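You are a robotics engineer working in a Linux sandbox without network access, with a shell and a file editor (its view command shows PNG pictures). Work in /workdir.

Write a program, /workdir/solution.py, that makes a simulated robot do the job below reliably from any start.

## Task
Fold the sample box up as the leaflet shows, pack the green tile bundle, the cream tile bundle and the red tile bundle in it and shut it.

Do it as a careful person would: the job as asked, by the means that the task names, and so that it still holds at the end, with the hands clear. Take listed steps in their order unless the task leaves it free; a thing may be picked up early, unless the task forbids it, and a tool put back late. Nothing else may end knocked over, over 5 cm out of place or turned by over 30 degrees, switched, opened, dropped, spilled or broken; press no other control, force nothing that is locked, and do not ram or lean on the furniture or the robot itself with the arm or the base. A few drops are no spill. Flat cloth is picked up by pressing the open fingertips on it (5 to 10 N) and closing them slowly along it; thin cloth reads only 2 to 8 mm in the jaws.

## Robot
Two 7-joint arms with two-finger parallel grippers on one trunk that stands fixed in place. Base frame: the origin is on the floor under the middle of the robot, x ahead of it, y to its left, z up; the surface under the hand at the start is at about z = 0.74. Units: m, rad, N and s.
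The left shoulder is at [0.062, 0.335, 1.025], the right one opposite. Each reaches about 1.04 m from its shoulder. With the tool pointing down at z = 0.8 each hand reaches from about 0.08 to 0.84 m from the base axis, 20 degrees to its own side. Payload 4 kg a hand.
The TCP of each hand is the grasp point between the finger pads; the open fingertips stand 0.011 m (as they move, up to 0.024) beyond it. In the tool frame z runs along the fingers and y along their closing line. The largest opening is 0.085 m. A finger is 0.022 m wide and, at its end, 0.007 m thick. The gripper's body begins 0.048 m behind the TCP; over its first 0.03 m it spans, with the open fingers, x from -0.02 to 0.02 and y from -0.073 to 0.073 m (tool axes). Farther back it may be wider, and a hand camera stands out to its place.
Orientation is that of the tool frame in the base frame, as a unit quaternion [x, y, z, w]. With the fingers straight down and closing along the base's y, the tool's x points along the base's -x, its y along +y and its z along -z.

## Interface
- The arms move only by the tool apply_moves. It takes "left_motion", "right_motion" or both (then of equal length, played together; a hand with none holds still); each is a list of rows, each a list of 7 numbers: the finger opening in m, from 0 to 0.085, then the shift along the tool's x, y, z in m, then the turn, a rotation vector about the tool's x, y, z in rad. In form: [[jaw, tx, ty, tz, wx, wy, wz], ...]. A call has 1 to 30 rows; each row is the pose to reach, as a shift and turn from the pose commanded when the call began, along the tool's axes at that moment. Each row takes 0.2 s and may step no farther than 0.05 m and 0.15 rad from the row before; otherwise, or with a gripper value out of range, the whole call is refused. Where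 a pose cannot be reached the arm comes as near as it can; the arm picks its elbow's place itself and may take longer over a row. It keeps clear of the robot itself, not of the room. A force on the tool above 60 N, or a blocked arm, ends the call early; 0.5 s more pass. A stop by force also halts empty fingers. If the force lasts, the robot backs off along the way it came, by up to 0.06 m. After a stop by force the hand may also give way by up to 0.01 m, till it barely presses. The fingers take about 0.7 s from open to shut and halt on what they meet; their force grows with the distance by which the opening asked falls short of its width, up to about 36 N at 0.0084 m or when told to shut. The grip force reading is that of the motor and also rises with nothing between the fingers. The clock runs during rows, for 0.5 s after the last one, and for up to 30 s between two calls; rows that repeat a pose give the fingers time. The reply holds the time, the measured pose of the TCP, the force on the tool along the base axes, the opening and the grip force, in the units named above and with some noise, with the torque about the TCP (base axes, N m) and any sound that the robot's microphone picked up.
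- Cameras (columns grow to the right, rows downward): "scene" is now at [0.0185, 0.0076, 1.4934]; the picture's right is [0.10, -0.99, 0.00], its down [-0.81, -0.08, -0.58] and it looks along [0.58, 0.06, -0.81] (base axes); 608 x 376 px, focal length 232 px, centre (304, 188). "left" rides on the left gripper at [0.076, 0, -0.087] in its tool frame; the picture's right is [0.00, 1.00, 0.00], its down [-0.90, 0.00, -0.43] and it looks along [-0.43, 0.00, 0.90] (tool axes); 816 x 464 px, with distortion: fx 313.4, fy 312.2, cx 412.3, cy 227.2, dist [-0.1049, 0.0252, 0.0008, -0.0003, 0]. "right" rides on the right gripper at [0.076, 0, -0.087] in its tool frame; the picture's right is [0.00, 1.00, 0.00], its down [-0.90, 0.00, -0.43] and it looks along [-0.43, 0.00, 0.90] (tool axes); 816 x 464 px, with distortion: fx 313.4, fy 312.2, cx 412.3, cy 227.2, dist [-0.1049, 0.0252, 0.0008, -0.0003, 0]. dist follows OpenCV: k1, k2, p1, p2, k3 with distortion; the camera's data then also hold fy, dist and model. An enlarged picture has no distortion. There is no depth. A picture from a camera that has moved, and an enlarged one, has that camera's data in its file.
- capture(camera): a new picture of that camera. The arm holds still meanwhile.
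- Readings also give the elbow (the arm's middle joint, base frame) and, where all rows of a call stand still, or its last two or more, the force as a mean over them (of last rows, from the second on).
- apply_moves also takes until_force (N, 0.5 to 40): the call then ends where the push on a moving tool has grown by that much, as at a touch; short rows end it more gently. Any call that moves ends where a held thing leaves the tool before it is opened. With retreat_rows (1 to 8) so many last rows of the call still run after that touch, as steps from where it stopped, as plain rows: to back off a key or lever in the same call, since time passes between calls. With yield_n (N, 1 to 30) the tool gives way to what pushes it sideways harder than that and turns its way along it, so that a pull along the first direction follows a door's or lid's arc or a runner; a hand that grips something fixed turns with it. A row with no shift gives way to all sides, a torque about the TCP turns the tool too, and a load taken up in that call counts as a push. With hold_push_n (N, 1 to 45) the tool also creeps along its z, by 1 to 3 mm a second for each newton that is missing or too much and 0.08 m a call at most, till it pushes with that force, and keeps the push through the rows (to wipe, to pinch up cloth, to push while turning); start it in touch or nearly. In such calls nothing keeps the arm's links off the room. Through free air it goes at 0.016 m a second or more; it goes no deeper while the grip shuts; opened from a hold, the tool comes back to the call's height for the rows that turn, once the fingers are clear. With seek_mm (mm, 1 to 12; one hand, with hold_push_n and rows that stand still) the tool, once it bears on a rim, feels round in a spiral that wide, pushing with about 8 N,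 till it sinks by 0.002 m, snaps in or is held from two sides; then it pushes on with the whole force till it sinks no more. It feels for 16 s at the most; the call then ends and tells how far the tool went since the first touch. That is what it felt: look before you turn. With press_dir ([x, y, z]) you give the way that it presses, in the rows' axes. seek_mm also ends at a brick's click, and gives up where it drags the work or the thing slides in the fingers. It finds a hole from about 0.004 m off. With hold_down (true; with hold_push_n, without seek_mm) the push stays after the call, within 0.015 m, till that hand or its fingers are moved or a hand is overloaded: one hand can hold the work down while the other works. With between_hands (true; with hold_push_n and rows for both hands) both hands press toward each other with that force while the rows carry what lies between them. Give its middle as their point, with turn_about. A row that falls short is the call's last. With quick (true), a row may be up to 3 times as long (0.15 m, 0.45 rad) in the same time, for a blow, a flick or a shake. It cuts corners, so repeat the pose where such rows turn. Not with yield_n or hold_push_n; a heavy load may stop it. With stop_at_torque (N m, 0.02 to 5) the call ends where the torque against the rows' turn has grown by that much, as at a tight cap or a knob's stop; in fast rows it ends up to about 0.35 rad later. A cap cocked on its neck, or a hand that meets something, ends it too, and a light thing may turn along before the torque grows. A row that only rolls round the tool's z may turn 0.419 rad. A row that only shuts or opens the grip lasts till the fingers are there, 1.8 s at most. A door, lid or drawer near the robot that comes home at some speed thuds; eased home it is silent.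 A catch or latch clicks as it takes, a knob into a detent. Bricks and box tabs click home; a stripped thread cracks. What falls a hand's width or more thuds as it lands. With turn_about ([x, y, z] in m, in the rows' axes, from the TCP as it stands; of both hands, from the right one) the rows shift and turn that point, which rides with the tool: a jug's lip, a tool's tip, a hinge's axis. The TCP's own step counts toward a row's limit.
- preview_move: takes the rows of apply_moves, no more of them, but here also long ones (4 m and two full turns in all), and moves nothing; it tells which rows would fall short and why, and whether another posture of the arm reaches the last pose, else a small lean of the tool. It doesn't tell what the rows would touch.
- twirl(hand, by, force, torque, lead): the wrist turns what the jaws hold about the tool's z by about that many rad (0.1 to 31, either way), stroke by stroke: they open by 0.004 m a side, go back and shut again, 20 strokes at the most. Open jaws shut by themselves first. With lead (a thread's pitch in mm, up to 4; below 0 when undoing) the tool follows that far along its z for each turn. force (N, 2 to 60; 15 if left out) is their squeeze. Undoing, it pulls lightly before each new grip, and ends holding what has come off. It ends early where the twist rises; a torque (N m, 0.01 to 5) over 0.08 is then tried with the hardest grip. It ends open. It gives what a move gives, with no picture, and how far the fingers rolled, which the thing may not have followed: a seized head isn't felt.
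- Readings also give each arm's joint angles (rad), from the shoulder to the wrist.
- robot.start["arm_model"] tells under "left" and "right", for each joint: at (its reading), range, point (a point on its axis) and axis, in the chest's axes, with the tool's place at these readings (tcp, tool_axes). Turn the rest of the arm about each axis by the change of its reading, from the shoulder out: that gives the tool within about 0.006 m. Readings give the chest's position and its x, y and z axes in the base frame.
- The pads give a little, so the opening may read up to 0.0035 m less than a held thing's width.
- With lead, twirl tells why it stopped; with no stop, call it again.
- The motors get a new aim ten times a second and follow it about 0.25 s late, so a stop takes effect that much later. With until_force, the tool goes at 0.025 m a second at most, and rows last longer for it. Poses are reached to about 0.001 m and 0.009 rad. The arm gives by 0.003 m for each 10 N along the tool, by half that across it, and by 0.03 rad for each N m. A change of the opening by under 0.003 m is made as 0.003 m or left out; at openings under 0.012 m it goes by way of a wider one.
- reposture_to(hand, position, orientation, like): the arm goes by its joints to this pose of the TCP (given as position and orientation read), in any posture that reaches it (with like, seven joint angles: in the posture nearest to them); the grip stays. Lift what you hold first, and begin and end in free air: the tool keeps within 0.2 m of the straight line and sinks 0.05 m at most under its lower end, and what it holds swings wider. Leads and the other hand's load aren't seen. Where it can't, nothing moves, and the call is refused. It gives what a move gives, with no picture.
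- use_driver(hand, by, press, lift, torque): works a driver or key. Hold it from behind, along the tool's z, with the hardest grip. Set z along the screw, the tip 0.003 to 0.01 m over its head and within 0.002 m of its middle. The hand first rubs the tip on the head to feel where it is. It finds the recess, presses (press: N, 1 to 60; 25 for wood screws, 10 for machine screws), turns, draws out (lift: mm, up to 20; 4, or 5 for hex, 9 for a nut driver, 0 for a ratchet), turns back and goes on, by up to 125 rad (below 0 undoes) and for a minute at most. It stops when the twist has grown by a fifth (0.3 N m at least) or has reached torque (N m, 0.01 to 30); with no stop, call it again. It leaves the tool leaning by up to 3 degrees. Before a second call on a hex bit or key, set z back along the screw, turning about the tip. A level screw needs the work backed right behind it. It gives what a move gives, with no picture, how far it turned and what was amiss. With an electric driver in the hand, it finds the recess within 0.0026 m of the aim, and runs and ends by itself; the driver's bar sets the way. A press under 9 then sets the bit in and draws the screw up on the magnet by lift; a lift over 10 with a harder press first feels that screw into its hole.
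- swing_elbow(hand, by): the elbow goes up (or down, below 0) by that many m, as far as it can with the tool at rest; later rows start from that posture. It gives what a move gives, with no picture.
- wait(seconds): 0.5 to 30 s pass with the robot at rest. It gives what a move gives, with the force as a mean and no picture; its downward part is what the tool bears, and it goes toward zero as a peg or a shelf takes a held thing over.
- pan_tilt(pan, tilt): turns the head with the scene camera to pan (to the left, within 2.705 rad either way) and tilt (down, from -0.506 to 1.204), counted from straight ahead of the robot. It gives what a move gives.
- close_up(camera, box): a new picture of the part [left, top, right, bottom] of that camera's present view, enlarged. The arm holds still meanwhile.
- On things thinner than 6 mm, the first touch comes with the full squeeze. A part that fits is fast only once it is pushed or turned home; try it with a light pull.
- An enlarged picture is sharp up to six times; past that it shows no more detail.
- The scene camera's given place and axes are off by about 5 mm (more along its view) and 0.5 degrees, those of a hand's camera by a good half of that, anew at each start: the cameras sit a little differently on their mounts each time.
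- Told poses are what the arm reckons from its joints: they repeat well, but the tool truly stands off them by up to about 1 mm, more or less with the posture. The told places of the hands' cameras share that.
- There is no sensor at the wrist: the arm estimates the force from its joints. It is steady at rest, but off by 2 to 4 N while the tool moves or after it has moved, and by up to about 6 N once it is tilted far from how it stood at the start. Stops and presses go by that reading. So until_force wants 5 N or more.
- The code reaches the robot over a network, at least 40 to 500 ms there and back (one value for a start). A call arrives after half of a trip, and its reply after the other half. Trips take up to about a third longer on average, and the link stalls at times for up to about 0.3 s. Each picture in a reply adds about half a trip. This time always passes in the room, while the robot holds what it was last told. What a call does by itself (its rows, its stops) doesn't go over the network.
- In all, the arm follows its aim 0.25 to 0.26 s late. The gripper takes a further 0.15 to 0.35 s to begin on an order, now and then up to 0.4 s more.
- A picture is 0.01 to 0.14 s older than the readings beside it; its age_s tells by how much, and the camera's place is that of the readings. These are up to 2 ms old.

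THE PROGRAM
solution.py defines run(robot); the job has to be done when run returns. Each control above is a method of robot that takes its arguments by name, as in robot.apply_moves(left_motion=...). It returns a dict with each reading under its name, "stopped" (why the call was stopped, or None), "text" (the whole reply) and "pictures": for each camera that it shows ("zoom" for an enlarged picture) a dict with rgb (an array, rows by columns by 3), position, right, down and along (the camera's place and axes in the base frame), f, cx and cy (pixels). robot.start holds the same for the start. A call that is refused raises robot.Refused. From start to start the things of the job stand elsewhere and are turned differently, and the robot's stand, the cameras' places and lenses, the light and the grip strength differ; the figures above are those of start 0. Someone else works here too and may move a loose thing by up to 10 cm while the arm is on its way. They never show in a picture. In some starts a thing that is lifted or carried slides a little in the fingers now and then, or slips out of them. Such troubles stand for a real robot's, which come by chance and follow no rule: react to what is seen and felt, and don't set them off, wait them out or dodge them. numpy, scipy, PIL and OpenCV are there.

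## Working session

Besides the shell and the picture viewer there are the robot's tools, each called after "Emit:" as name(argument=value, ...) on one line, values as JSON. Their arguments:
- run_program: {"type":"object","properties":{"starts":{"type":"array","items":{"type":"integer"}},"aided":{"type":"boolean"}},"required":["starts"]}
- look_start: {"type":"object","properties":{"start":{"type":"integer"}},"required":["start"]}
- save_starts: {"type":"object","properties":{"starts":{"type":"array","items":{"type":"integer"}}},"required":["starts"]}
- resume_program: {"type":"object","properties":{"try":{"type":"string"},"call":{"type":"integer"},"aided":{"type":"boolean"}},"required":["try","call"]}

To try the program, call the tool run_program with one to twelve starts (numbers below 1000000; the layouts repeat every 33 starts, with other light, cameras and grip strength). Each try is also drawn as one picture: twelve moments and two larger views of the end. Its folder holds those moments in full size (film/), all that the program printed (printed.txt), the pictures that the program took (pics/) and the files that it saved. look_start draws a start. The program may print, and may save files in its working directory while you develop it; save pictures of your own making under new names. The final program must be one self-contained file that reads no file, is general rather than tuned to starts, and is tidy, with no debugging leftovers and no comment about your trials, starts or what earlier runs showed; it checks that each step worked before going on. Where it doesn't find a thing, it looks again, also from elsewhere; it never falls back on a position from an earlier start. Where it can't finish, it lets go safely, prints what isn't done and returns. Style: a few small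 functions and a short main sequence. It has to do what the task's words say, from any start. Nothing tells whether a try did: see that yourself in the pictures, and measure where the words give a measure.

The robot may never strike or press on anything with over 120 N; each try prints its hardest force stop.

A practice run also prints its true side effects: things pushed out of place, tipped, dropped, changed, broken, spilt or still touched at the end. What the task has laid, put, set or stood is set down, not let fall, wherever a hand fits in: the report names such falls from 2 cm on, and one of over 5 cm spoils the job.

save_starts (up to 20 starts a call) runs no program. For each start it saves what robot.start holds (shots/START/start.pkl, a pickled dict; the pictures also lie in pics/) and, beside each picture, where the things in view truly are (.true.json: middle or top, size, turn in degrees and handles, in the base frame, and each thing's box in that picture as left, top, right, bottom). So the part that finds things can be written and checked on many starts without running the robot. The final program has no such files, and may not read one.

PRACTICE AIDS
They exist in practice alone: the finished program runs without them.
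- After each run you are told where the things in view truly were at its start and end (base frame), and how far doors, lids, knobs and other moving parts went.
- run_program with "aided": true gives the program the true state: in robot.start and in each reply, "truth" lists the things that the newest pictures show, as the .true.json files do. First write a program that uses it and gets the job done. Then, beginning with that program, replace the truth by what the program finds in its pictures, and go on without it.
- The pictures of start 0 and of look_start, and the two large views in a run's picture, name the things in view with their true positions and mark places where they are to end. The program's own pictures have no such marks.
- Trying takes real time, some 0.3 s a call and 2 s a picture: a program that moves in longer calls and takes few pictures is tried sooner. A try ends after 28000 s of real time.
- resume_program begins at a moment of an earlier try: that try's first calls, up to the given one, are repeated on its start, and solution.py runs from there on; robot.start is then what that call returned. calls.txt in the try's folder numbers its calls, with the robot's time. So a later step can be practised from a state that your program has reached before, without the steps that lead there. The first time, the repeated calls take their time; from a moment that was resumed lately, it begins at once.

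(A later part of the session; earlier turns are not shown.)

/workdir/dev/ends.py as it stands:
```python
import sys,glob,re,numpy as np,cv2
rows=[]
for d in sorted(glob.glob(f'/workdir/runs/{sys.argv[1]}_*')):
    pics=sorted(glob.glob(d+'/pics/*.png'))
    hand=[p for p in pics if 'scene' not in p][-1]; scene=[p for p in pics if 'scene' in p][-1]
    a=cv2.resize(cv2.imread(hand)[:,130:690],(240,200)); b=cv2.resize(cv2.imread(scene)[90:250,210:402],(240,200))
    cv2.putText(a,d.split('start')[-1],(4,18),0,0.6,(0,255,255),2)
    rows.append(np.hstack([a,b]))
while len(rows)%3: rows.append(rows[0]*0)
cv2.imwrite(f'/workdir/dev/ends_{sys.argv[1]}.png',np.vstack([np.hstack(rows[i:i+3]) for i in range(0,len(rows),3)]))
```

View /workdir/dev/ends_087.png

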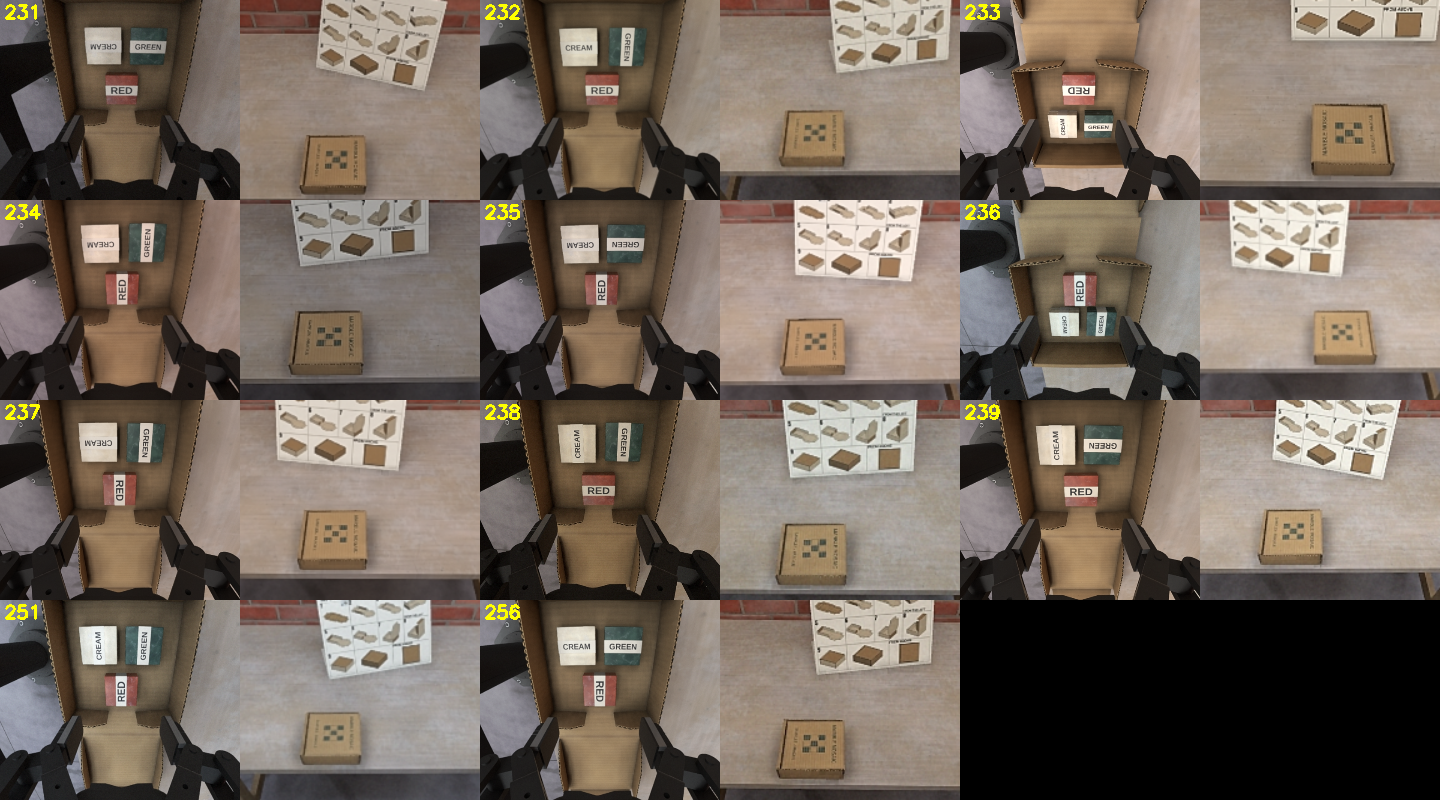

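Emit:
run_program(starts=[223,185,240,241,242,243,244,245,246,247,248,249])

```text
start 223: the program ran to its end; ended at 697 s after 280 calls; force stops 0; side effects: none; picture: runs/088_start223/film.png
truly, at the start (base frame, m): sample box middle [0.61, 0.013, 0.741], turned -160.0 degrees; green tile bundle middle [0.67, 0.279, 0.749], turned -53.0 degrees; sample box inside top [0.611, 0.012, 0.743], turned -160.0 degrees; cream tile bundle middle [0.554, 0.417, 0.749], turned -36.0 degrees; red tile bundle middle [0.503, -0.413, 0.749], turned 114.0 degrees; sample box right back ear middle [0.548, -0.128, 0.741], turned to 0.0 degrees (shut 90.0, open 0.0); sample box inner wall middle [0.552, 0.173, 0.741], turned to -0.0 degrees (shut 90.0, open 0.0); sample box right side middle [0.509, -0.024, 0.741], turned to -0.0 degrees (shut 90.0, open 0.0); sample box wall top middle [0.562, 0.146, 0.741], turned to -0.0 degrees (shut 90.0, open 0.0); sample box back wall middle [0.649, -0.092, 0.741], turned to -0.0 degrees (shut 90.0, open 0.0); sample box right lid wing middle [0.595, -0.229, 0.741], turned to 0.0 degrees (shut 90.0, open 0.0); sample box front wall middle [0.571, 0.119, 0.741], turned to -0.0 degrees (shut 90.0, open 0.0); sample box right front ear middle [0.471, 0.082, 0.741], turned to -0.0 degrees (shut 90.0, open 0.0); sample box lid middle [0.685, -0.193, 0.741], turned to 0.0 degrees (shut 90.0, open 0.0); sample box left front ear middle [0.672, 0.156, 0.741], turned to -0.0 degrees (shut 90.0, open 0.0); sample box left back ear middle [0.749, -0.055, 0.741], turned to 0.0 degrees (shut 90.0, open 0.0)
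truly, at the end (base frame, m): sample box middle [0.473, 0.07, 0.741], turned -180.0 degrees; green tile bundle middle [0.507, 0.092, 0.752], turned -90.0 degrees; sample box inside top [0.473, 0.068, 0.743], turned -180.0 degrees; cream tile bundle middle [0.446, 0.091, 0.752], turned -90.0 degrees
truly, parts that move: sample box right back ear turns from 90 (shut) to 0 (open) degrees: 0 at the start, -47.8 to 145.8 on the way, 89.5 at the end; sample box inner wall turns from 90 (shut) to 0 (open) degrees: -0 at the start, -0 to 107.9 on the way, 88.6 at the end; sample box right side turns from 90 (shut) to 0 (open) degrees: -0 at the start, -0.4 to 151.6 on the way, 89.7 at the end; sample box wall top turns from 90 (shut) to 0 (open) degrees: -0 at the start, -0 to 98.1 on the way, 90.6 at the end; sample box back wall turns from 90 (shut) to 0 (open) degrees: -0 at the start, -1.8 to 90.5 on the way, 87.7 at the end; sample box right lid wing turns from 90 (shut) to 0 (open) degrees: 0 at the start, -0.3 to 160.9 on the way, 94.7 at the end; sample box front wall turns from 90 (shut) to 0 (open) degrees: -0 at the start, -0 to 90.6 on the way, 89.4 at the end; sample box right front ear turns from 90 (shut) to 0 (open) degrees: -0 at the start, -47.8 to 145.9 on the way, 89.6 at the end
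The box is folded, packed and shut.

start 185: the program ran to its end; ended at 680 s after 280 calls; force stops 0; side effects: none; picture: runs/088_start185/film.png
truly, at the start (base frame, m): sample box middle [0.596, -0.074, 0.741], turned 146.0 degrees; green tile bundle middle [0.669, 0.221, 0.749], turned 24.0 degrees; sample box inside top [0.595, -0.076, 0.743], turned 146.0 degrees; cream tile bundle middle [0.52, 0.178, 0.749], turned 11.0 degrees; red tile bundle middle [0.662, -0.466, 0.749], turned -61.0 degrees; sample box lid middle [0.474, -0.257, 0.741], turned to -0.0 degrees (shut 90.0, open 0.0); sample box lid flap middle [0.418, -0.342, 0.741], turned to 0.0 degrees (shut 90.0, open 0.0); sample box left lid wing middle [0.553, -0.313, 0.741], turned to 0.0 degrees (shut 90.0, open 0.0); sample box right lid wing middle [0.392, -0.206, 0.741], turned to 0.0 degrees (shut 90.0, open 0.0); sample box back wall middle [0.534, -0.168, 0.741], turned to -0.0 degrees (shut 90.0, open 0.0); sample box right front ear middle [0.569, 0.079, 0.741], turned to -0.0 degrees (shut 90.0, open 0.0); sample box left back ear middle [0.623, -0.227, 0.741], turned to 0.0 degrees (shut 90.0, open 0.0); sample box right side middle [0.507, -0.015, 0.741], turned to 0.0 degrees (shut 90.0, open 0.0); sample box right back ear middle [0.445, -0.108, 0.741], turned to 0.0 degrees (shut 90.0, open 0.0); sample box front wall middle [0.658, 0.019, 0.741], turned to -0.0 degrees (shut 90.0, open 0.0); sample box wall top middle [0.674, 0.043, 0.741], turned to -0.0 degrees (shut 90.0, open 0.0)
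truly, at the end (base frame, m): sample box middle [0.518, 0.072, 0.741], turned -180.0 degrees; green tile bundle middle [0.549, 0.092, 0.752], turned 0.0 degrees; sample box inside top [0.518, 0.07, 0.743], turned -180.0 degrees; cream tile bundle middle [0.489, 0.092, 0.752], turned 0.0 degrees
truly, parts that move: sample box lid turns from 90 (shut) to 0 (open) degrees: -0 at the start, -1.9 to 94.6 on the way, 94.6 at the end; sample box lid flap turns from 90 (shut) to 0 (open) degrees: 0 at the start, 0 to 99.8 on the way, 85.1 at the end; sample box left lid wing turns from 90 (shut) to 0 (open) degrees: 0 at the start, -0.4 to 156.6 on the way, 93 at the end; sample box right lid wing turns from 90 (shut) to 0 (open) degrees: 0 at the start, 0 to 159.9 on the way, 94.8 at the end; sample box back wall turns from 90 (shut) to 0 (open) degrees: -0 at the start, -1.7 to 90.5 on the way, 87.7 at the end; sample box right front ear turns from 90 (shut) to 0 (open) degrees: -0 at the start, -27.9 to 144.1 on the way, 89.6 at the end; sample box left back ear turns from 90 (shut) to 0 (open) degrees: 0 at the start, -27.9 to 144.5 on the way, 89.5 at the end; sample box right side turns from 90 (shut) to 0 (open) degrees: 0 at the start, 0 to 146.5 on the way, 89.8 at the end
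The box is folded, packed and shut.

start 240: the program ran to its end; ended at 751 s after 277 calls; force stops 0; side effects: none; picture: runs/088_start240/film.png
truly, at the start (base frame, m): sample box middle [0.615, 0.164, 0.741], turned 150.0 degrees; green tile bundle middle [0.575, 0.472, 0.749], turned -165.0 degrees; sample box inside top [0.614, 0.163, 0.743], turned 150.0 degrees; cream tile bundle middle [0.818, 0.434, 0.749], turned 18.0 degrees; red tile bundle middle [0.68, -0.299, 0.749], turned -90.0 degrees; sample box right lid wing middle [0.42, 0.019, 0.741], turned to 0.0 degrees (shut 90.0, open 0.0); sample box right front ear middle [0.578, 0.315, 0.741], turned to -0.0 degrees (shut 90.0, open 0.0); sample box lid flap middle [0.455, -0.115, 0.741], turned to 0.0 degrees (shut 90.0, open 0.0); sample box lid middle [0.506, -0.026, 0.741], turned to 0.0 degrees (shut 90.0, open 0.0); sample box right side middle [0.522, 0.217, 0.741], turned to -0.0 degrees (shut 90.0, open 0.0); sample box right back ear middle [0.467, 0.12, 0.741], turned to 0.0 degrees (shut 90.0, open 0.0); sample box front wall middle [0.671, 0.262, 0.741], turned to -0.0 degrees (shut 90.0, open 0.0); sample box wall top middle [0.685, 0.287, 0.741], turned to -0.0 degrees (shut 90.0, open 0.0); sample box inner wall middle [0.699, 0.312, 0.741], turned to -0.0 degrees (shut 90.0, open 0.0); sample box back wall middle [0.559, 0.067, 0.741], turned to -0.0 degrees (shut 90.0, open 0.0); sample box left lid wing middle [0.589, -0.077, 0.741], turned to 0.0 degrees (shut 90.0, open 0.0)
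truly, at the end (base frame, m): sample box middle [0.522, 0.071, 0.741], turned -180.0 degrees; green tile bundle middle [0.551, 0.093, 0.752], turned -180.0 degrees; sample box inside top [0.522, 0.069, 0.743], turned -180.0 degrees; cream tile bundle middle [0.491, 0.093, 0.752], turned 1.0 degrees
truly, parts that move: sample box right lid wing turns from 90 (shut) to 0 (open) degrees: 0 at the start, -0.3 to 161.2 on the way, 94.9 at the end; sample box right front ear turns from 90 (shut) to 0 (open) degrees: -0 at the start, -27.9 to 151.3 on the way, 89.6 at the end; sample box lid flap turns from 90 (shut) to 0 (open) degrees: 0 at the start, 0 to 100 on the way, 85.2 at the end; sample box lid turns from 90 (shut) to 0 (open) degrees: 0 at the start, -2 to 94.5 on the way, 94.5 at the end; sample box right side turns from 90 (shut) to 0 (open) degrees: -0 at the start, -0.4 to 146.7 on the way, 89.6 at the end; sample box right back ear turns from 90 (shut) to 0 (open) degrees: 0 at the start, -27.9 to 146.7 on the way, 89.5 at the end; sample box front wall turns from 90 (shut) to 0 (open) degrees: -0 at the start, -0 to 90.6 on the way, 89.5 at the end; sample box wall top turns from 90 (shut) to 0 (open) degrees: -0 at the start, -0 to 98.2 on the way, 91.9 at the end
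The box is folded, packed and shut.

start 241: the program ran to its end; ended at 715 s after 270 calls; force stops 0; side effects: none; picture: runs/088_start241/film.png
truly, at the start (base frame, m): sample box middle [0.616, 0.172, 0.741], turned 161.0 degrees; green tile bundle middle [0.621, 0.427, 0.749], turned -96.0 degrees; sample box inside top [0.615, 0.17, 0.743], turned 161.0 degrees; cream tile bundle middle [0.866, 0.385, 0.749], turned -114.0 degrees; red tile bundle middle [0.624, -0.317, 0.749], turned 103.0 degrees; sample box lid flap middle [0.513, -0.133, 0.741], turned to 0.0 degrees (shut 90.0, open 0.0); sample box lid middle [0.546, -0.036, 0.741], turned to 0.0 degrees (shut 90.0, open 0.0); sample box left lid wing middle [0.636, -0.07, 0.741], turned to 0.0 degrees (shut 90.0, open 0.0); sample box right lid wing middle [0.453, -0.008, 0.741], turned to 0.0 degrees (shut 90.0, open 0.0); sample box back wall middle [0.58, 0.065, 0.741], turned to -0.0 degrees (shut 90.0, open 0.0); sample box right front ear middle [0.55, 0.312, 0.741], turned to -0.0 degrees (shut 90.0, open 0.0); sample box left back ear middle [0.681, 0.032, 0.741], turned to 0.0 degrees (shut 90.0, open 0.0); sample box right back ear middle [0.478, 0.1, 0.741], turned to 0.0 degrees (shut 90.0, open 0.0); sample box inner wall middle [0.67, 0.332, 0.741], turned to -0.0 degrees (shut 90.0, open 0.0); sample box right side middle [0.514, 0.206, 0.741], turned to -0.0 degrees (shut 90.0, open 0.0); sample box wall top middle [0.661, 0.305, 0.741], turned to -0.0 degrees (shut 90.0, open 0.0)
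truly, at the end (base frame, m): sample box middle [0.523, 0.071, 0.741], turned -180.0 degrees; green tile bundle middle [0.551, 0.092, 0.752], turned -90.0 degrees; sample box inside top [0.523, 0.069, 0.743], turned -180.0 degrees; cream tile bundle middle [0.493, 0.093, 0.752], turned -90.0 degrees
truly, parts that move: sample box lid flap turns from 90 (shut) to 0 (open) degrees: 0 at the start, 0 to 101.4 on the way, 85.3 at the end; sample box lid turns from 90 (shut) to 0 (open) degrees: 0 at the start, -2.2 to 94.4 on the way, 94.4 at the end; sample box left lid wing turns from 90 (shut) to 0 (open) degrees: 0 at the start, 0 to 159.9 on the way, 95.5 at the end; sample box right lid wing turns from 90 (shut) to 0 (open) degrees: 0 at the start, -0.2 to 161.4 on the way, 94.6 at the end; sample box back wall turns from 90 (shut) to 0 (open) degrees: -0 at the start, -1.8 to 90.5 on the way, 87.7 at the end; sample box right front ear turns from 90 (shut) to 0 (open) degrees: -0 at the start, -28.9 to 146 on the way, 89.6 at the end; sample box left back ear turns from 90 (shut) to 0 (open) degrees: 0 at the start, -27.9 to 148.2 on the way, 89.5 at the end; sample box right back ear turns from 90 (shut) to 0 (open) degrees: 0 at the start, -28.9 to 148.2 on the way, 89.5 at the end
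The box is folded, packed and shut.

start 242: the program ran to its end; ended at 665 s after 269 calls; force stops 0; side effects: none; picture: runs/088_start242/film.png
truly, at the start (base frame, m): sample box middle [0.601, 0.094, 0.741], turned 148.0 degrees; green tile bundle middle [0.533, 0.421, 0.749], turned 76.0 degrees; sample box inside top [0.6, 0.093, 0.743], turned 148.0 degrees; cream tile bundle middle [0.628, 0.457, 0.749], turned 1.0 degrees; red tile bundle middle [0.512, -0.313, 0.749], turned -17.0 degrees; sample box left lid wing middle [0.563, -0.145, 0.741], turned to 0.0 degrees (shut 90.0, open 0.0); sample box lid middle [0.483, -0.091, 0.741], turned to -0.0 degrees (shut 90.0, open 0.0); sample box lid flap middle [0.428, -0.177, 0.741], turned to 0.0 degrees (shut 90.0, open 0.0); sample box left back ear middle [0.631, -0.057, 0.741], turned to 0.0 degrees (shut 90.0, open 0.0); sample box back wall middle [0.541, 0.0, 0.741], turned to -0.0 degrees (shut 90.0, open 0.0); sample box right front ear middle [0.571, 0.247, 0.741], turned to -0.0 degrees (shut 90.0, open 0.0); sample box right lid wing middle [0.4, -0.041, 0.741], turned to 0.0 degrees (shut 90.0, open 0.0); sample box right back ear middle [0.451, 0.058, 0.741], turned to 0.0 degrees (shut 90.0, open 0.0); sample box left side middle [0.692, 0.037, 0.741], turned to -0.0 degrees (shut 90.0, open 0.0); sample box right side middle [0.511, 0.152, 0.741], turned to 0.0 degrees (shut 90.0, open 0.0); sample box inner wall middle [0.692, 0.238, 0.741], turned to -0.0 degrees (shut 90.0, open 0.0)
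truly, at the end (base frame, m): sample box middle [0.523, 0.071, 0.741], turned 180.0 degrees; green tile bundle middle [0.55, 0.092, 0.752], turned 90.0 degrees; sample box inside top [0.523, 0.07, 0.743], turned 180.0 degrees; cream tile bundle middle [0.489, 0.09, 0.752], turned 0.0 degrees
truly, parts that move: sample box left lid wing turns from 90 (shut) to 0 (open) degrees: 0 at the start, 0 to 154 on the way, 91.9 at the end; sample box lid turns from 90 (shut) to 0 (open) degrees: -0 at the start, -2.1 to 93 on the way, 93 at the end; sample box lid flap turns from 90 (shut) to 0 (open) degrees: 0 at the start, -0.1 to 102.3 on the way, 86.8 at the end; sample box left back ear turns from 90 (shut) to 0 (open) degrees: 0 at the start, -26.1 to 144.9 on the way, 89.4 at the end; sample box back wall turns from 90 (shut) to 0 (open) degrees: -0 at the start, -1.8 to 90.5 on the way, 87.6 at the end; sample box right front ear turns from 90 (shut) to 0 (open) degrees: -0 at the start, -27.9 to 146.9 on the way, 89.6 at the end; sample box right lid wing turns from 90 (shut) to 0 (open) degrees: 0 at the start, 0 to 157.3 on the way, 93.9 at the end; sample box right back ear turns from 90 (shut) to 0 (open) degrees: 0 at the start, -27.9 to 146.5 on the way, 89.5 at the end
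The box is folded, packed and shut.

start 243: the program ran to its end; ended at 744 s after 270 calls; force stops 0; side effects: none; picture: runs/088_start243/film.png
truly, at the start (base frame, m): sample box middle [0.619, 0.043, 0.741], turned 166.0 degrees; green tile bundle middle [0.478, 0.22, 0.749], turned 88.0 degrees; sample box inside top [0.619, 0.041, 0.743], turned 166.0 degrees; cream tile bundle middle [0.836, 0.133, 0.749], turned 24.0 degrees; red tile bundle middle [0.546, -0.407, 0.749], turned -147.0 degrees; sample box right lid wing middle [0.472, -0.151, 0.741], turned to 0.0 degrees (shut 90.0, open 0.0); sample box lid middle [0.567, -0.17, 0.741], turned to 0.0 degrees (shut 90.0, open 0.0); sample box lid flap middle [0.543, -0.27, 0.741], turned to 0.0 degrees (shut 90.0, open 0.0); sample box back wall middle [0.593, -0.066, 0.741], turned to -0.0 degrees (shut 90.0, open 0.0); sample box right back ear middle [0.489, -0.041, 0.741], turned to 0.0 degrees (shut 90.0, open 0.0); sample box left lid wing middle [0.661, -0.196, 0.741], turned to 0.0 degrees (shut 90.0, open 0.0); sample box left back ear middle [0.697, -0.091, 0.741], turned to 0.0 degrees (shut 90.0, open 0.0); sample box right front ear middle [0.542, 0.177, 0.741], turned to -0.0 degrees (shut 90.0, open 0.0); sample box right side middle [0.515, 0.068, 0.741], turned to -0.0 degrees (shut 90.0, open 0.0); sample box wall top middle [0.652, 0.18, 0.741], turned to -0.0 degrees (shut 90.0, open 0.0); sample box inner wall middle [0.659, 0.208, 0.741], turned to -0.0 degrees (shut 90.0, open 0.0)
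truly, at the end (base frame, m): sample box middle [0.52, 0.071, 0.741], turned -180.0 degrees; green tile bundle middle [0.551, 0.093, 0.752], turned 90.0 degrees; sample box inside top [0.52, 0.07, 0.743], turned -180.0 degrees; cream tile bundle middle [0.49, 0.093, 0.752], turned 0.0 degrees
truly, parts that move: sample box right lid wing turns from 90 (shut) to 0 (open) degrees: 0 at the start, -0.1 to 161.6 on the way, 94.8 at the end; sample box lid turns from 90 (shut) to 0 (open) degrees: 0 at the start, -2.1 to 94.3 on the way, 94.3 at the end; sample box lid flap turns from 90 (shut) to 0 (open) degrees: 0 at the start, 0 to 105.4 on the way, 85.4 at the end; sample box back wall turns from 90 (shut) to 0 (open) degrees: -0 at the start, -1.8 to 90.5 on the way, 87.7 at the end; sample box right back ear turns from 90 (shut) to 0 (open) degrees: 0 at the start, -27.9 to 145.8 on the way, 89.5 at the end; sample box left lid wing turns from 90 (shut) to 0 (open) degrees: 0 at the start, 0 to 158.7 on the way, 94.7 at the end; sample box left back ear turns from 90 (shut) to 0 (open) degrees: 0 at the start, -27.9 to 145.9 on the way, 89.4 at the end; sample box right front ear turns from 90 (shut) to 0 (open) degrees: -0 at the start, -27.9 to 146.2 on the way, 89.6 at the end
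The box is folded, packed and shut.

start 244: the program ran to its end; ended at 696 s after 269 calls; force stops 0; side effects: none; picture: runs/088_start244/film.png
truly, at the start (base frame, m): sample box middle [0.645, 0.161, 0.741], turned 144.0 degrees; green tile bundle middle [0.623, 0.442, 0.749], turned 153.0 degrees; sample box inside top [0.644, 0.16, 0.743], turned 144.0 degrees; cream tile bundle middle [0.772, 0.403, 0.749], turned 24.0 degrees; red tile bundle middle [0.54, -0.28, 0.749], turned 57.0 degrees; sample box right front ear middle [0.625, 0.315, 0.741], turned to -0.0 degrees (shut 90.0, open 0.0); sample box right side middle [0.559, 0.225, 0.741], turned to -0.0 degrees (shut 90.0, open 0.0); sample box right lid wing middle [0.435, 0.039, 0.741], turned to 0.0 degrees (shut 90.0, open 0.0); sample box lid flap middle [0.454, -0.098, 0.741], turned to 0.0 degrees (shut 90.0, open 0.0); sample box front wall middle [0.711, 0.252, 0.741], turned to -0.0 degrees (shut 90.0, open 0.0); sample box wall top middle [0.729, 0.275, 0.741], turned to -0.0 degrees (shut 90.0, open 0.0); sample box inner wall middle [0.746, 0.298, 0.741], turned to -0.0 degrees (shut 90.0, open 0.0); sample box lid middle [0.515, -0.015, 0.741], turned to 0.0 degrees (shut 90.0, open 0.0); sample box right back ear middle [0.492, 0.135, 0.741], turned to 0.0 degrees (shut 90.0, open 0.0); sample box left lid wing middle [0.591, -0.075, 0.741], turned to 0.0 degrees (shut 90.0, open 0.0); sample box back wall middle [0.578, 0.071, 0.741], turned to -0.0 degrees (shut 90.0, open 0.0)
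truly, at the end (base frame, m): sample box middle [0.524, 0.071, 0.741], turned -180.0 degrees; green tile bundle middle [0.555, 0.093, 0.752], turned 180.0 degrees; sample box inside top [0.524, 0.069, 0.743], turned -180.0 degrees; cream tile bundle middle [0.495, 0.09, 0.752], turned 0.0 degrees
truly, parts that move: sample box right front ear turns from 90 (shut) to 0 (open) degrees: -0 at the start, -28.3 to 150.6 on the way, 89.6 at the end; sample box right side turns from 90 (shut) to 0 (open) degrees: -0 at the start, -0.1 to 146.9 on the way, 89.8 at the end; sample box right lid wing turns from 90 (shut) to 0 (open) degrees: 0 at the start, -0.2 to 162.4 on the way, 94.5 at the end; sample box lid flap turns from 90 (shut) to 0 (open) degrees: 0 at the start, -0.1 to 103.6 on the way, 85.4 at the end; sample box front wall turns from 90 (shut) to 0 (open) degrees: -0 at the start, -0 to 90.5 on the way, 89.5 at the end; sample box wall top turns from 90 (shut) to 0 (open) degrees: -0 at the start, -0 to 98.1 on the way, 92.3 at the end; sample box inner wall turns from 90 (shut) to 0 (open) degrees: -0 at the start, -0 to 108.5 on the way, 86.9 at the end; sample box lid turns from 90 (shut) to 0 (open) degrees: 0 at the start, -2.3 to 94.3 on the way, 94.3 at the end
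The box is folded, packed and shut.

start 245: the program ran to its end; ended at 730 s after 302 calls; force stops 0; side effects: none; picture: runs/088_start245/film.png
truly, at the start (base frame, m): sample box middle [0.573, -0.029, 0.741], turned -28.0 degrees; green tile bundle middle [0.454, 0.295, 0.749], turned 160.0 degrees; sample box inside top [0.574, -0.028, 0.743], turned -28.0 degrees; cream tile bundle middle [0.651, 0.347, 0.749], turned -151.0 degrees; red tile bundle middle [0.467, -0.336, 0.749], turned 108.0 degrees; sample box inner wall middle [0.494, -0.179, 0.741], turned to -0.0 degrees (shut 90.0, open 0.0); sample box wall top middle [0.507, -0.154, 0.741], turned to -0.0 degrees (shut 90.0, open 0.0); sample box front wall middle [0.52, -0.128, 0.741], turned to -0.0 degrees (shut 90.0, open 0.0); sample box right front ear middle [0.615, -0.179, 0.741], turned to -0.0 degrees (shut 90.0, open 0.0); sample box left front ear middle [0.426, -0.079, 0.741], turned to -0.0 degrees (shut 90.0, open 0.0); sample box left lid wing middle [0.591, 0.213, 0.741], turned to 0.0 degrees (shut 90.0, open 0.0); sample box right side middle [0.668, -0.079, 0.741], turned to -0.0 degrees (shut 90.0, open 0.0); sample box left back ear middle [0.531, 0.12, 0.741], turned to 0.0 degrees (shut 90.0, open 0.0); sample box left side middle [0.478, 0.021, 0.741], turned to -0.0 degrees (shut 90.0, open 0.0); sample box lid middle [0.675, 0.165, 0.741], turned to 0.0 degrees (shut 90.0, open 0.0); sample box back wall middle [0.625, 0.07, 0.741], turned to -0.0 degrees (shut 90.0, open 0.0)
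truly, at the end (base frame, m): sample box middle [0.475, -0.07, 0.741], turned 0.0 degrees; green tile bundle middle [0.506, -0.093, 0.752], turned 180.0 degrees; sample box inside top [0.475, -0.069, 0.743], turned 0.0 degrees; cream tile bundle middle [0.446, -0.091, 0.752], turned -180.0 degrees; red tile bundle middle [0.475, -0.028, 0.752], turned -180.0 degrees
truly, parts that move: sample box inner wall turns from 90 (shut) to 0 (open) degrees: -0 at the start, -0 to 108.4 on the way, 89.7 at the end; sample box wall top turns from 90 (shut) to 0 (open) degrees: -0 at the start, -0 to 98.3 on the way, 89.5 at the end; sample box front wall turns from 90 (shut) to 0 (open) degrees: -0 at the start, -0 to 90.6 on the way, 89.4 at the end; sample box right front ear turns from 90 (shut) to 0 (open) degrees: -0 at the start, -27.9 to 145 on the way, 89.6 at the end; sample box left front ear turns from 90 (shut) to 0 (open) degrees: -0 at the start, -45.8 to 146.6 on the way, 89.6 at the end; sample box left lid wing turns from 90 (shut) to 0 (open) degrees: 0 at the start, -0.1 to 162 on the way, 94.8 at the end; sample box right side turns from 90 (shut) to 0 (open) degrees: -0 at the start, -0 to 146.7 on the way, 90.8 at the end; sample box left back ear turns from 90 (shut) to 0 (open) degrees: 0 at the start, -45.8 to 145.5 on the way, 89.5 at the end
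The box is folded, packed and shut.

start 246: the program ran to its end; ended at 716 s after 260 calls; force stops 0; side effects: none; picture: runs/088_start246/film.png
truly, at the start (base frame, m): sample box middle [0.543, -0.088, 0.741], turned 150.0 degrees; green tile bundle middle [0.507, 0.207, 0.749], turned -96.0 degrees; sample box inside top [0.542, -0.09, 0.743], turned 150.0 degrees; cream tile bundle middle [0.588, 0.288, 0.749], turned -66.0 degrees; red tile bundle middle [0.598, -0.533, 0.749], turned 40.0 degrees; sample box left lid wing middle [0.515, -0.329, 0.741], turned to 0.0 degrees (shut 90.0, open 0.0); sample box right front ear middle [0.507, 0.063, 0.741], turned to -0.0 degrees (shut 90.0, open 0.0); sample box left back ear middle [0.58, -0.239, 0.741], turned to 0.0 degrees (shut 90.0, open 0.0); sample box lid middle [0.433, -0.278, 0.741], turned to 0.0 degrees (shut 90.0, open 0.0); sample box inner wall middle [0.628, 0.059, 0.741], turned to -0.0 degrees (shut 90.0, open 0.0); sample box wall top middle [0.614, 0.034, 0.741], turned to -0.0 degrees (shut 90.0, open 0.0); sample box back wall middle [0.487, -0.185, 0.741], turned to -0.0 degrees (shut 90.0, open 0.0); sample box front wall middle [0.599, 0.009, 0.741], turned to -0.0 degrees (shut 90.0, open 0.0); sample box lid flap middle [0.382, -0.367, 0.741], turned to 0.0 degrees (shut 90.0, open 0.0); sample box right side middle [0.45, -0.035, 0.741], turned to -0.0 degrees (shut 90.0, open 0.0); sample box right lid wing middle [0.348, -0.233, 0.741], turned to 0.0 degrees (shut 90.0, open 0.0)
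truly, at the end (base frame, m): sample box middle [0.418, 0.07, 0.741], turned 180.0 degrees; green tile bundle middle [0.447, 0.091, 0.752], turned -90.0 degrees; sample box inside top [0.418, 0.068, 0.743], turned 180.0 degrees; cream tile bundle middle [0.386, 0.092, 0.752], turned -90.0 degrees
truly, parts that move: sample box left lid wing turns from 90 (shut) to 0 (open) degrees: 0 at the start, -0.1 to 157.9 on the way, 94.3 at the end; sample box right front ear turns from 90 (shut) to 0 (open) degrees: -0 at the start, -31.1 to 149.1 on the way, 89.6 at the end; sample box left back ear turns from 90 (shut) to 0 (open) degrees: 0 at the start, -28 to 144.5 on the way, 89.6 at the end; sample box lid turns from 90 (shut) to 0 (open) degrees: 0 at the start, -2.2 to 92.7 on the way, 92.7 at the end; sample box inner wall turns from 90 (shut) to 0 (open) degrees: -0 at the start, -0 to 108 on the way, 90.2 at the end; sample box wall top turns from 90 (shut) to 0 (open) degrees: -0 at the start, -0.3 to 98.3 on the way, 89 at the end; sample box back wall turns from 90 (shut) to 0 (open) degrees: -0 at the start, -0 to 90.5 on the way, 89.4 at the end; sample box front wall turns from 90 (shut) to 0 (open) degrees: -0 at the start, -0 to 90.5 on the way, 89.4 at the end
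The box is folded, packed and shut.

start 247: the program ran to its end; ended at 708 s after 272 calls; force stops 0; side effects: none; picture: runs/088_start247/film.png
truly, at the start (base frame, m): sample box middle [0.541, -0.052, 0.741], turned 148.0 degrees; green tile bundle middle [0.442, 0.212, 0.749], turned 180.0 degrees; sample box inside top [0.54, -0.053, 0.743], turned 148.0 degrees; cream tile bundle middle [0.772, 0.146, 0.749], turned -135.0 degrees; red tile bundle middle [0.592, -0.457, 0.749], turned 126.0 degrees; sample box right front ear middle [0.509, 0.1, 0.741], turned to -0.0 degrees (shut 90.0, open 0.0); sample box inner wall middle [0.63, 0.092, 0.741], turned to -0.0 degrees (shut 90.0, open 0.0); sample box wall top middle [0.615, 0.068, 0.741], turned to -0.0 degrees (shut 90.0, open 0.0); sample box front wall middle [0.6, 0.044, 0.741], turned to -0.0 degrees (shut 90.0, open 0.0); sample box right side middle [0.45, 0.005, 0.741], turned to -0.0 degrees (shut 90.0, open 0.0); sample box left lid wing middle [0.505, -0.292, 0.741], turned to 0.0 degrees (shut 90.0, open 0.0); sample box lid middle [0.425, -0.238, 0.741], turned to -0.0 degrees (shut 90.0, open 0.0); sample box left back ear middle [0.572, -0.203, 0.741], turned to 0.0 degrees (shut 90.0, open 0.0); sample box back wall middle [0.481, -0.147, 0.741], turned to -0.0 degrees (shut 90.0, open 0.0); sample box lid flap middle [0.371, -0.325, 0.741], turned to 0.0 degrees (shut 90.0, open 0.0); sample box right lid wing middle [0.341, -0.189, 0.741], turned to 0.0 degrees (shut 90.0, open 0.0)
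truly, at the end (base frame, m): sample box middle [0.471, 0.071, 0.741], turned 180.0 degrees; green tile bundle middle [0.499, 0.092, 0.752], turned -180.0 degrees; sample box inside top [0.471, 0.069, 0.743], turned 180.0 degrees; cream tile bundle middle [0.44, 0.092, 0.752], turned -90.0 degrees
truly, parts that move: sample box right front ear turns from 90 (shut) to 0 (open) degrees: -0 at the start, -31 to 145 on the way, 89.6 at the end; sample box inner wall turns from 90 (shut) to 0 (open) degrees: -0 at the start, -0 to 108 on the way, 90.6 at the end; sample box wall top turns from 90 (shut) to 0 (open) degrees: -0 at the start, -0.3 to 97.8 on the way, 88.6 at the end; sample box front wall turns from 90 (shut) to 0 (open) degrees: -0 at the start, -0 to 90.6 on the way, 89.4 at the end; sample box right side turns from 90 (shut) to 0 (open) degrees: -0 at the start, -0.3 to 147.5 on the way, 89.9 at the end; sample box left lid wing turns from 90 (shut) to 0 (open) degrees: 0 at the start, -0.3 to 158.7 on the way, 94.7 at the end; sample box lid turns from 90 (shut) to 0 (open) degrees: -0 at the start, -2.2 to 93.8 on the way, 93.8 at the end; sample box left back ear turns from 90 (shut) to 0 (open) degrees: 0 at the start, -29.6 to 145.5 on the way, 89.5 at the end
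The box is folded, packed and shut.

start 248: the program ran to its end; ended at 708 s after 279 calls; force stops 0; side effects: none; picture: runs/088_start248/film.png
truly, at the start (base frame, m): sample box middle [0.54, 0.127, 0.741], turned -173.0 degrees; green tile bundle middle [0.548, 0.365, 0.749], turned -149.0 degrees; sample box inside top [0.54, 0.125, 0.743], turned -173.0 degrees; cream tile bundle middle [0.645, 0.355, 0.749], turned 58.0 degrees; red tile bundle middle [0.424, -0.441, 0.749], turned -126.0 degrees; sample box right back ear middle [0.448, 0.003, 0.741], turned to 0.0 degrees (shut 90.0, open 0.0); sample box right lid wing middle [0.472, -0.106, 0.741], turned to 0.0 degrees (shut 90.0, open 0.0); sample box inner wall middle [0.518, 0.295, 0.741], turned to -0.0 degrees (shut 90.0, open 0.0); sample box wall top middle [0.522, 0.267, 0.741], turned to -0.0 degrees (shut 90.0, open 0.0); sample box right front ear middle [0.419, 0.225, 0.741], turned to -0.0 degrees (shut 90.0, open 0.0); sample box front wall middle [0.526, 0.238, 0.741], turned to -0.0 degrees (shut 90.0, open 0.0); sample box right side middle [0.433, 0.113, 0.741], turned to -0.0 degrees (shut 90.0, open 0.0); sample box back wall middle [0.554, 0.016, 0.741], turned to -0.0 degrees (shut 90.0, open 0.0); sample box lid middle [0.567, -0.091, 0.741], turned to 0.0 degrees (shut 90.0, open 0.0); sample box left front ear middle [0.632, 0.252, 0.741], turned to -0.0 degrees (shut 90.0, open 0.0); sample box lid flap middle [0.58, -0.192, 0.741], turned to 0.0 degrees (shut 90.0, open 0.0)
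truly, at the end (base frame, m): sample box middle [0.42, 0.072, 0.741], turned -180.0 degrees; green tile bundle middle [0.449, 0.094, 0.752], turned -179.0 degrees; sample box inside top [0.42, 0.07, 0.743], turned -180.0 degrees; cream tile bundle middle [0.391, 0.092, 0.752], turned 90.0 degrees
truly, parts that move: sample box right back ear turns from 90 (shut) to 0 (open) degrees: 0 at the start, -42.8 to 144.9 on the way, 89.5 at the end; sample box right lid wing turns from 90 (shut) to 0 (open) degrees: 0 at the start, -0.1 to 159.5 on the way, 94.9 at the end; sample box inner wall turns from 90 (shut) to 0 (open) degrees: -0 at the start, -0 to 107.4 on the way, 91.1 at the end; sample box wall top turns from 90 (shut) to 0 (open) degrees: -0 at the start, -0 to 98.1 on the way, 88.1 at the end; sample box right front ear turns from 90 (shut) to 0 (open) degrees: -0 at the start, -42.9 to 145.8 on the way, 89.6 at the end; sample box front wall turns from 90 (shut) to 0 (open) degrees: -0 at the start, -0 to 90.6 on the way, 89.4 at the end; sample box right side turns from 90 (shut) to 0 (open) degrees: -0 at the start, -0.8 to 150.3 on the way, 89.6 at the end; sample box back wall turns from 90 (shut) to 0 (open) degrees: -0 at the start, -1.7 to 90.5 on the way, 88.1 at the end
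The box is folded, packed and shut.

start 249: the program ran to its end; ended at 721 s after 281 calls; force stops 0; side effects: none; picture: runs/088_start249/film.png
truly, at the start (base frame, m): sample box middle [0.645, 0.087, 0.741], turned -179.0 degrees; green tile bundle middle [0.828, 0.253, 0.749], turned -120.0 degrees; sample box inside top [0.645, 0.085, 0.743], turned -179.0 degrees; cream tile bundle middle [0.798, 0.365, 0.749], turned -137.0 degrees; red tile bundle middle [0.693, -0.38, 0.749], turned -117.0 degrees; sample box right lid wing middle [0.551, -0.137, 0.741], turned to 0.0 degrees (shut 90.0, open 0.0); sample box right back ear middle [0.539, -0.026, 0.741], turned to 0.0 degrees (shut 90.0, open 0.0); sample box lid middle [0.648, -0.133, 0.741], turned to 0.0 degrees (shut 90.0, open 0.0); sample box lid flap middle [0.649, -0.235, 0.741], turned to 0.0 degrees (shut 90.0, open 0.0); sample box right front ear middle [0.537, 0.198, 0.741], turned to -0.0 degrees (shut 90.0, open 0.0); sample box back wall middle [0.646, -0.026, 0.741], turned to -0.0 degrees (shut 90.0, open 0.0); sample box right side middle [0.538, 0.085, 0.741], turned to -0.0 degrees (shut 90.0, open 0.0); sample box wall top middle [0.644, 0.228, 0.741], turned to -0.0 degrees (shut 90.0, open 0.0); sample box inner wall middle [0.643, 0.256, 0.741], turned to -0.0 degrees (shut 90.0, open 0.0); sample box front wall middle [0.644, 0.199, 0.741], turned to -0.0 degrees (shut 90.0, open 0.0); sample box left lid wing middle [0.745, -0.135, 0.741], turned to 0.0 degrees (shut 90.0, open 0.0)
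truly, at the end (base frame, m): sample box middle [0.523, 0.071, 0.741], turned -180.0 degrees; green tile bundle middle [0.55, 0.092, 0.752], turned -90.0 degrees; sample box inside top [0.523, 0.069, 0.743], turned -180.0 degrees; cream tile bundle middle [0.49, 0.092, 0.752], turned -179.0 degrees
truly, parts that move: sample box right lid wing turns from 90 (shut) to 0 (open) degrees: 0 at the start, 0 to 158.7 on the way, 94.3 at the end; sample box right back ear turns from 90 (shut) to 0 (open) degrees: 0 at the start, -27.9 to 146.7 on the way, 89.5 at the end; sample box lid turns from 90 (shut) to 0 (open) degrees: 0 at the start, -1.9 to 93.4 on the way, 93.4 at the end; sample box lid flap turns from 90 (shut) to 0 (open) degrees: 0 at the start, 0 to 100.3 on the way, 86.3 at the end; sample box right front ear turns from 90 (shut) to 0 (open) degrees: -0 at the start, -27.9 to 147.3 on the way, 89.6 at the end; sample box back wall turns from 90 (shut) to 0 (open) degrees: -0 at the start, -1.7 to 90.5 on the way, 87.6 at the end; sample box right side turns from 90 (shut) to 0 (open) degrees: -0 at the start, -0.3 to 146.7 on the way, 89.8 at the end; sample box wall top turns from 90 (shut) to 0 (open) degrees: -0 at the start, -0 to 98.2 on the way, 87.4 at the end
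The box is folded, packed and shut.
```

```bash
cd /workdir && python dev/ends.py 088; python dev/slips.py 088; cat dev/slips.py
```

```text
185 []
223 []
240 []
241 []
242 []
243 []
244 []
245 [(228, '556.8'), (264, '624.8')]
246 []
247 []
248 []
249 [(218, '558.5'), (226, '570.8')]
import sys,glob
# a stopped carry is followed by a 1 s wait; no other wait in the program is that short
for d in sorted(glob.glob(f'/workdir/runs/{sys.argv[1]}_*')):
    rows=[l.split() for l in open(d+'/calls.txt') if l[0].isdigit()]
    print(d.split('start')[-1],[(int(b[0]),b[1]) for a,b in zip(rows,rows[1:]) if b[3]=='wait' and float(b[1])-float(a[1])<2.6])
```

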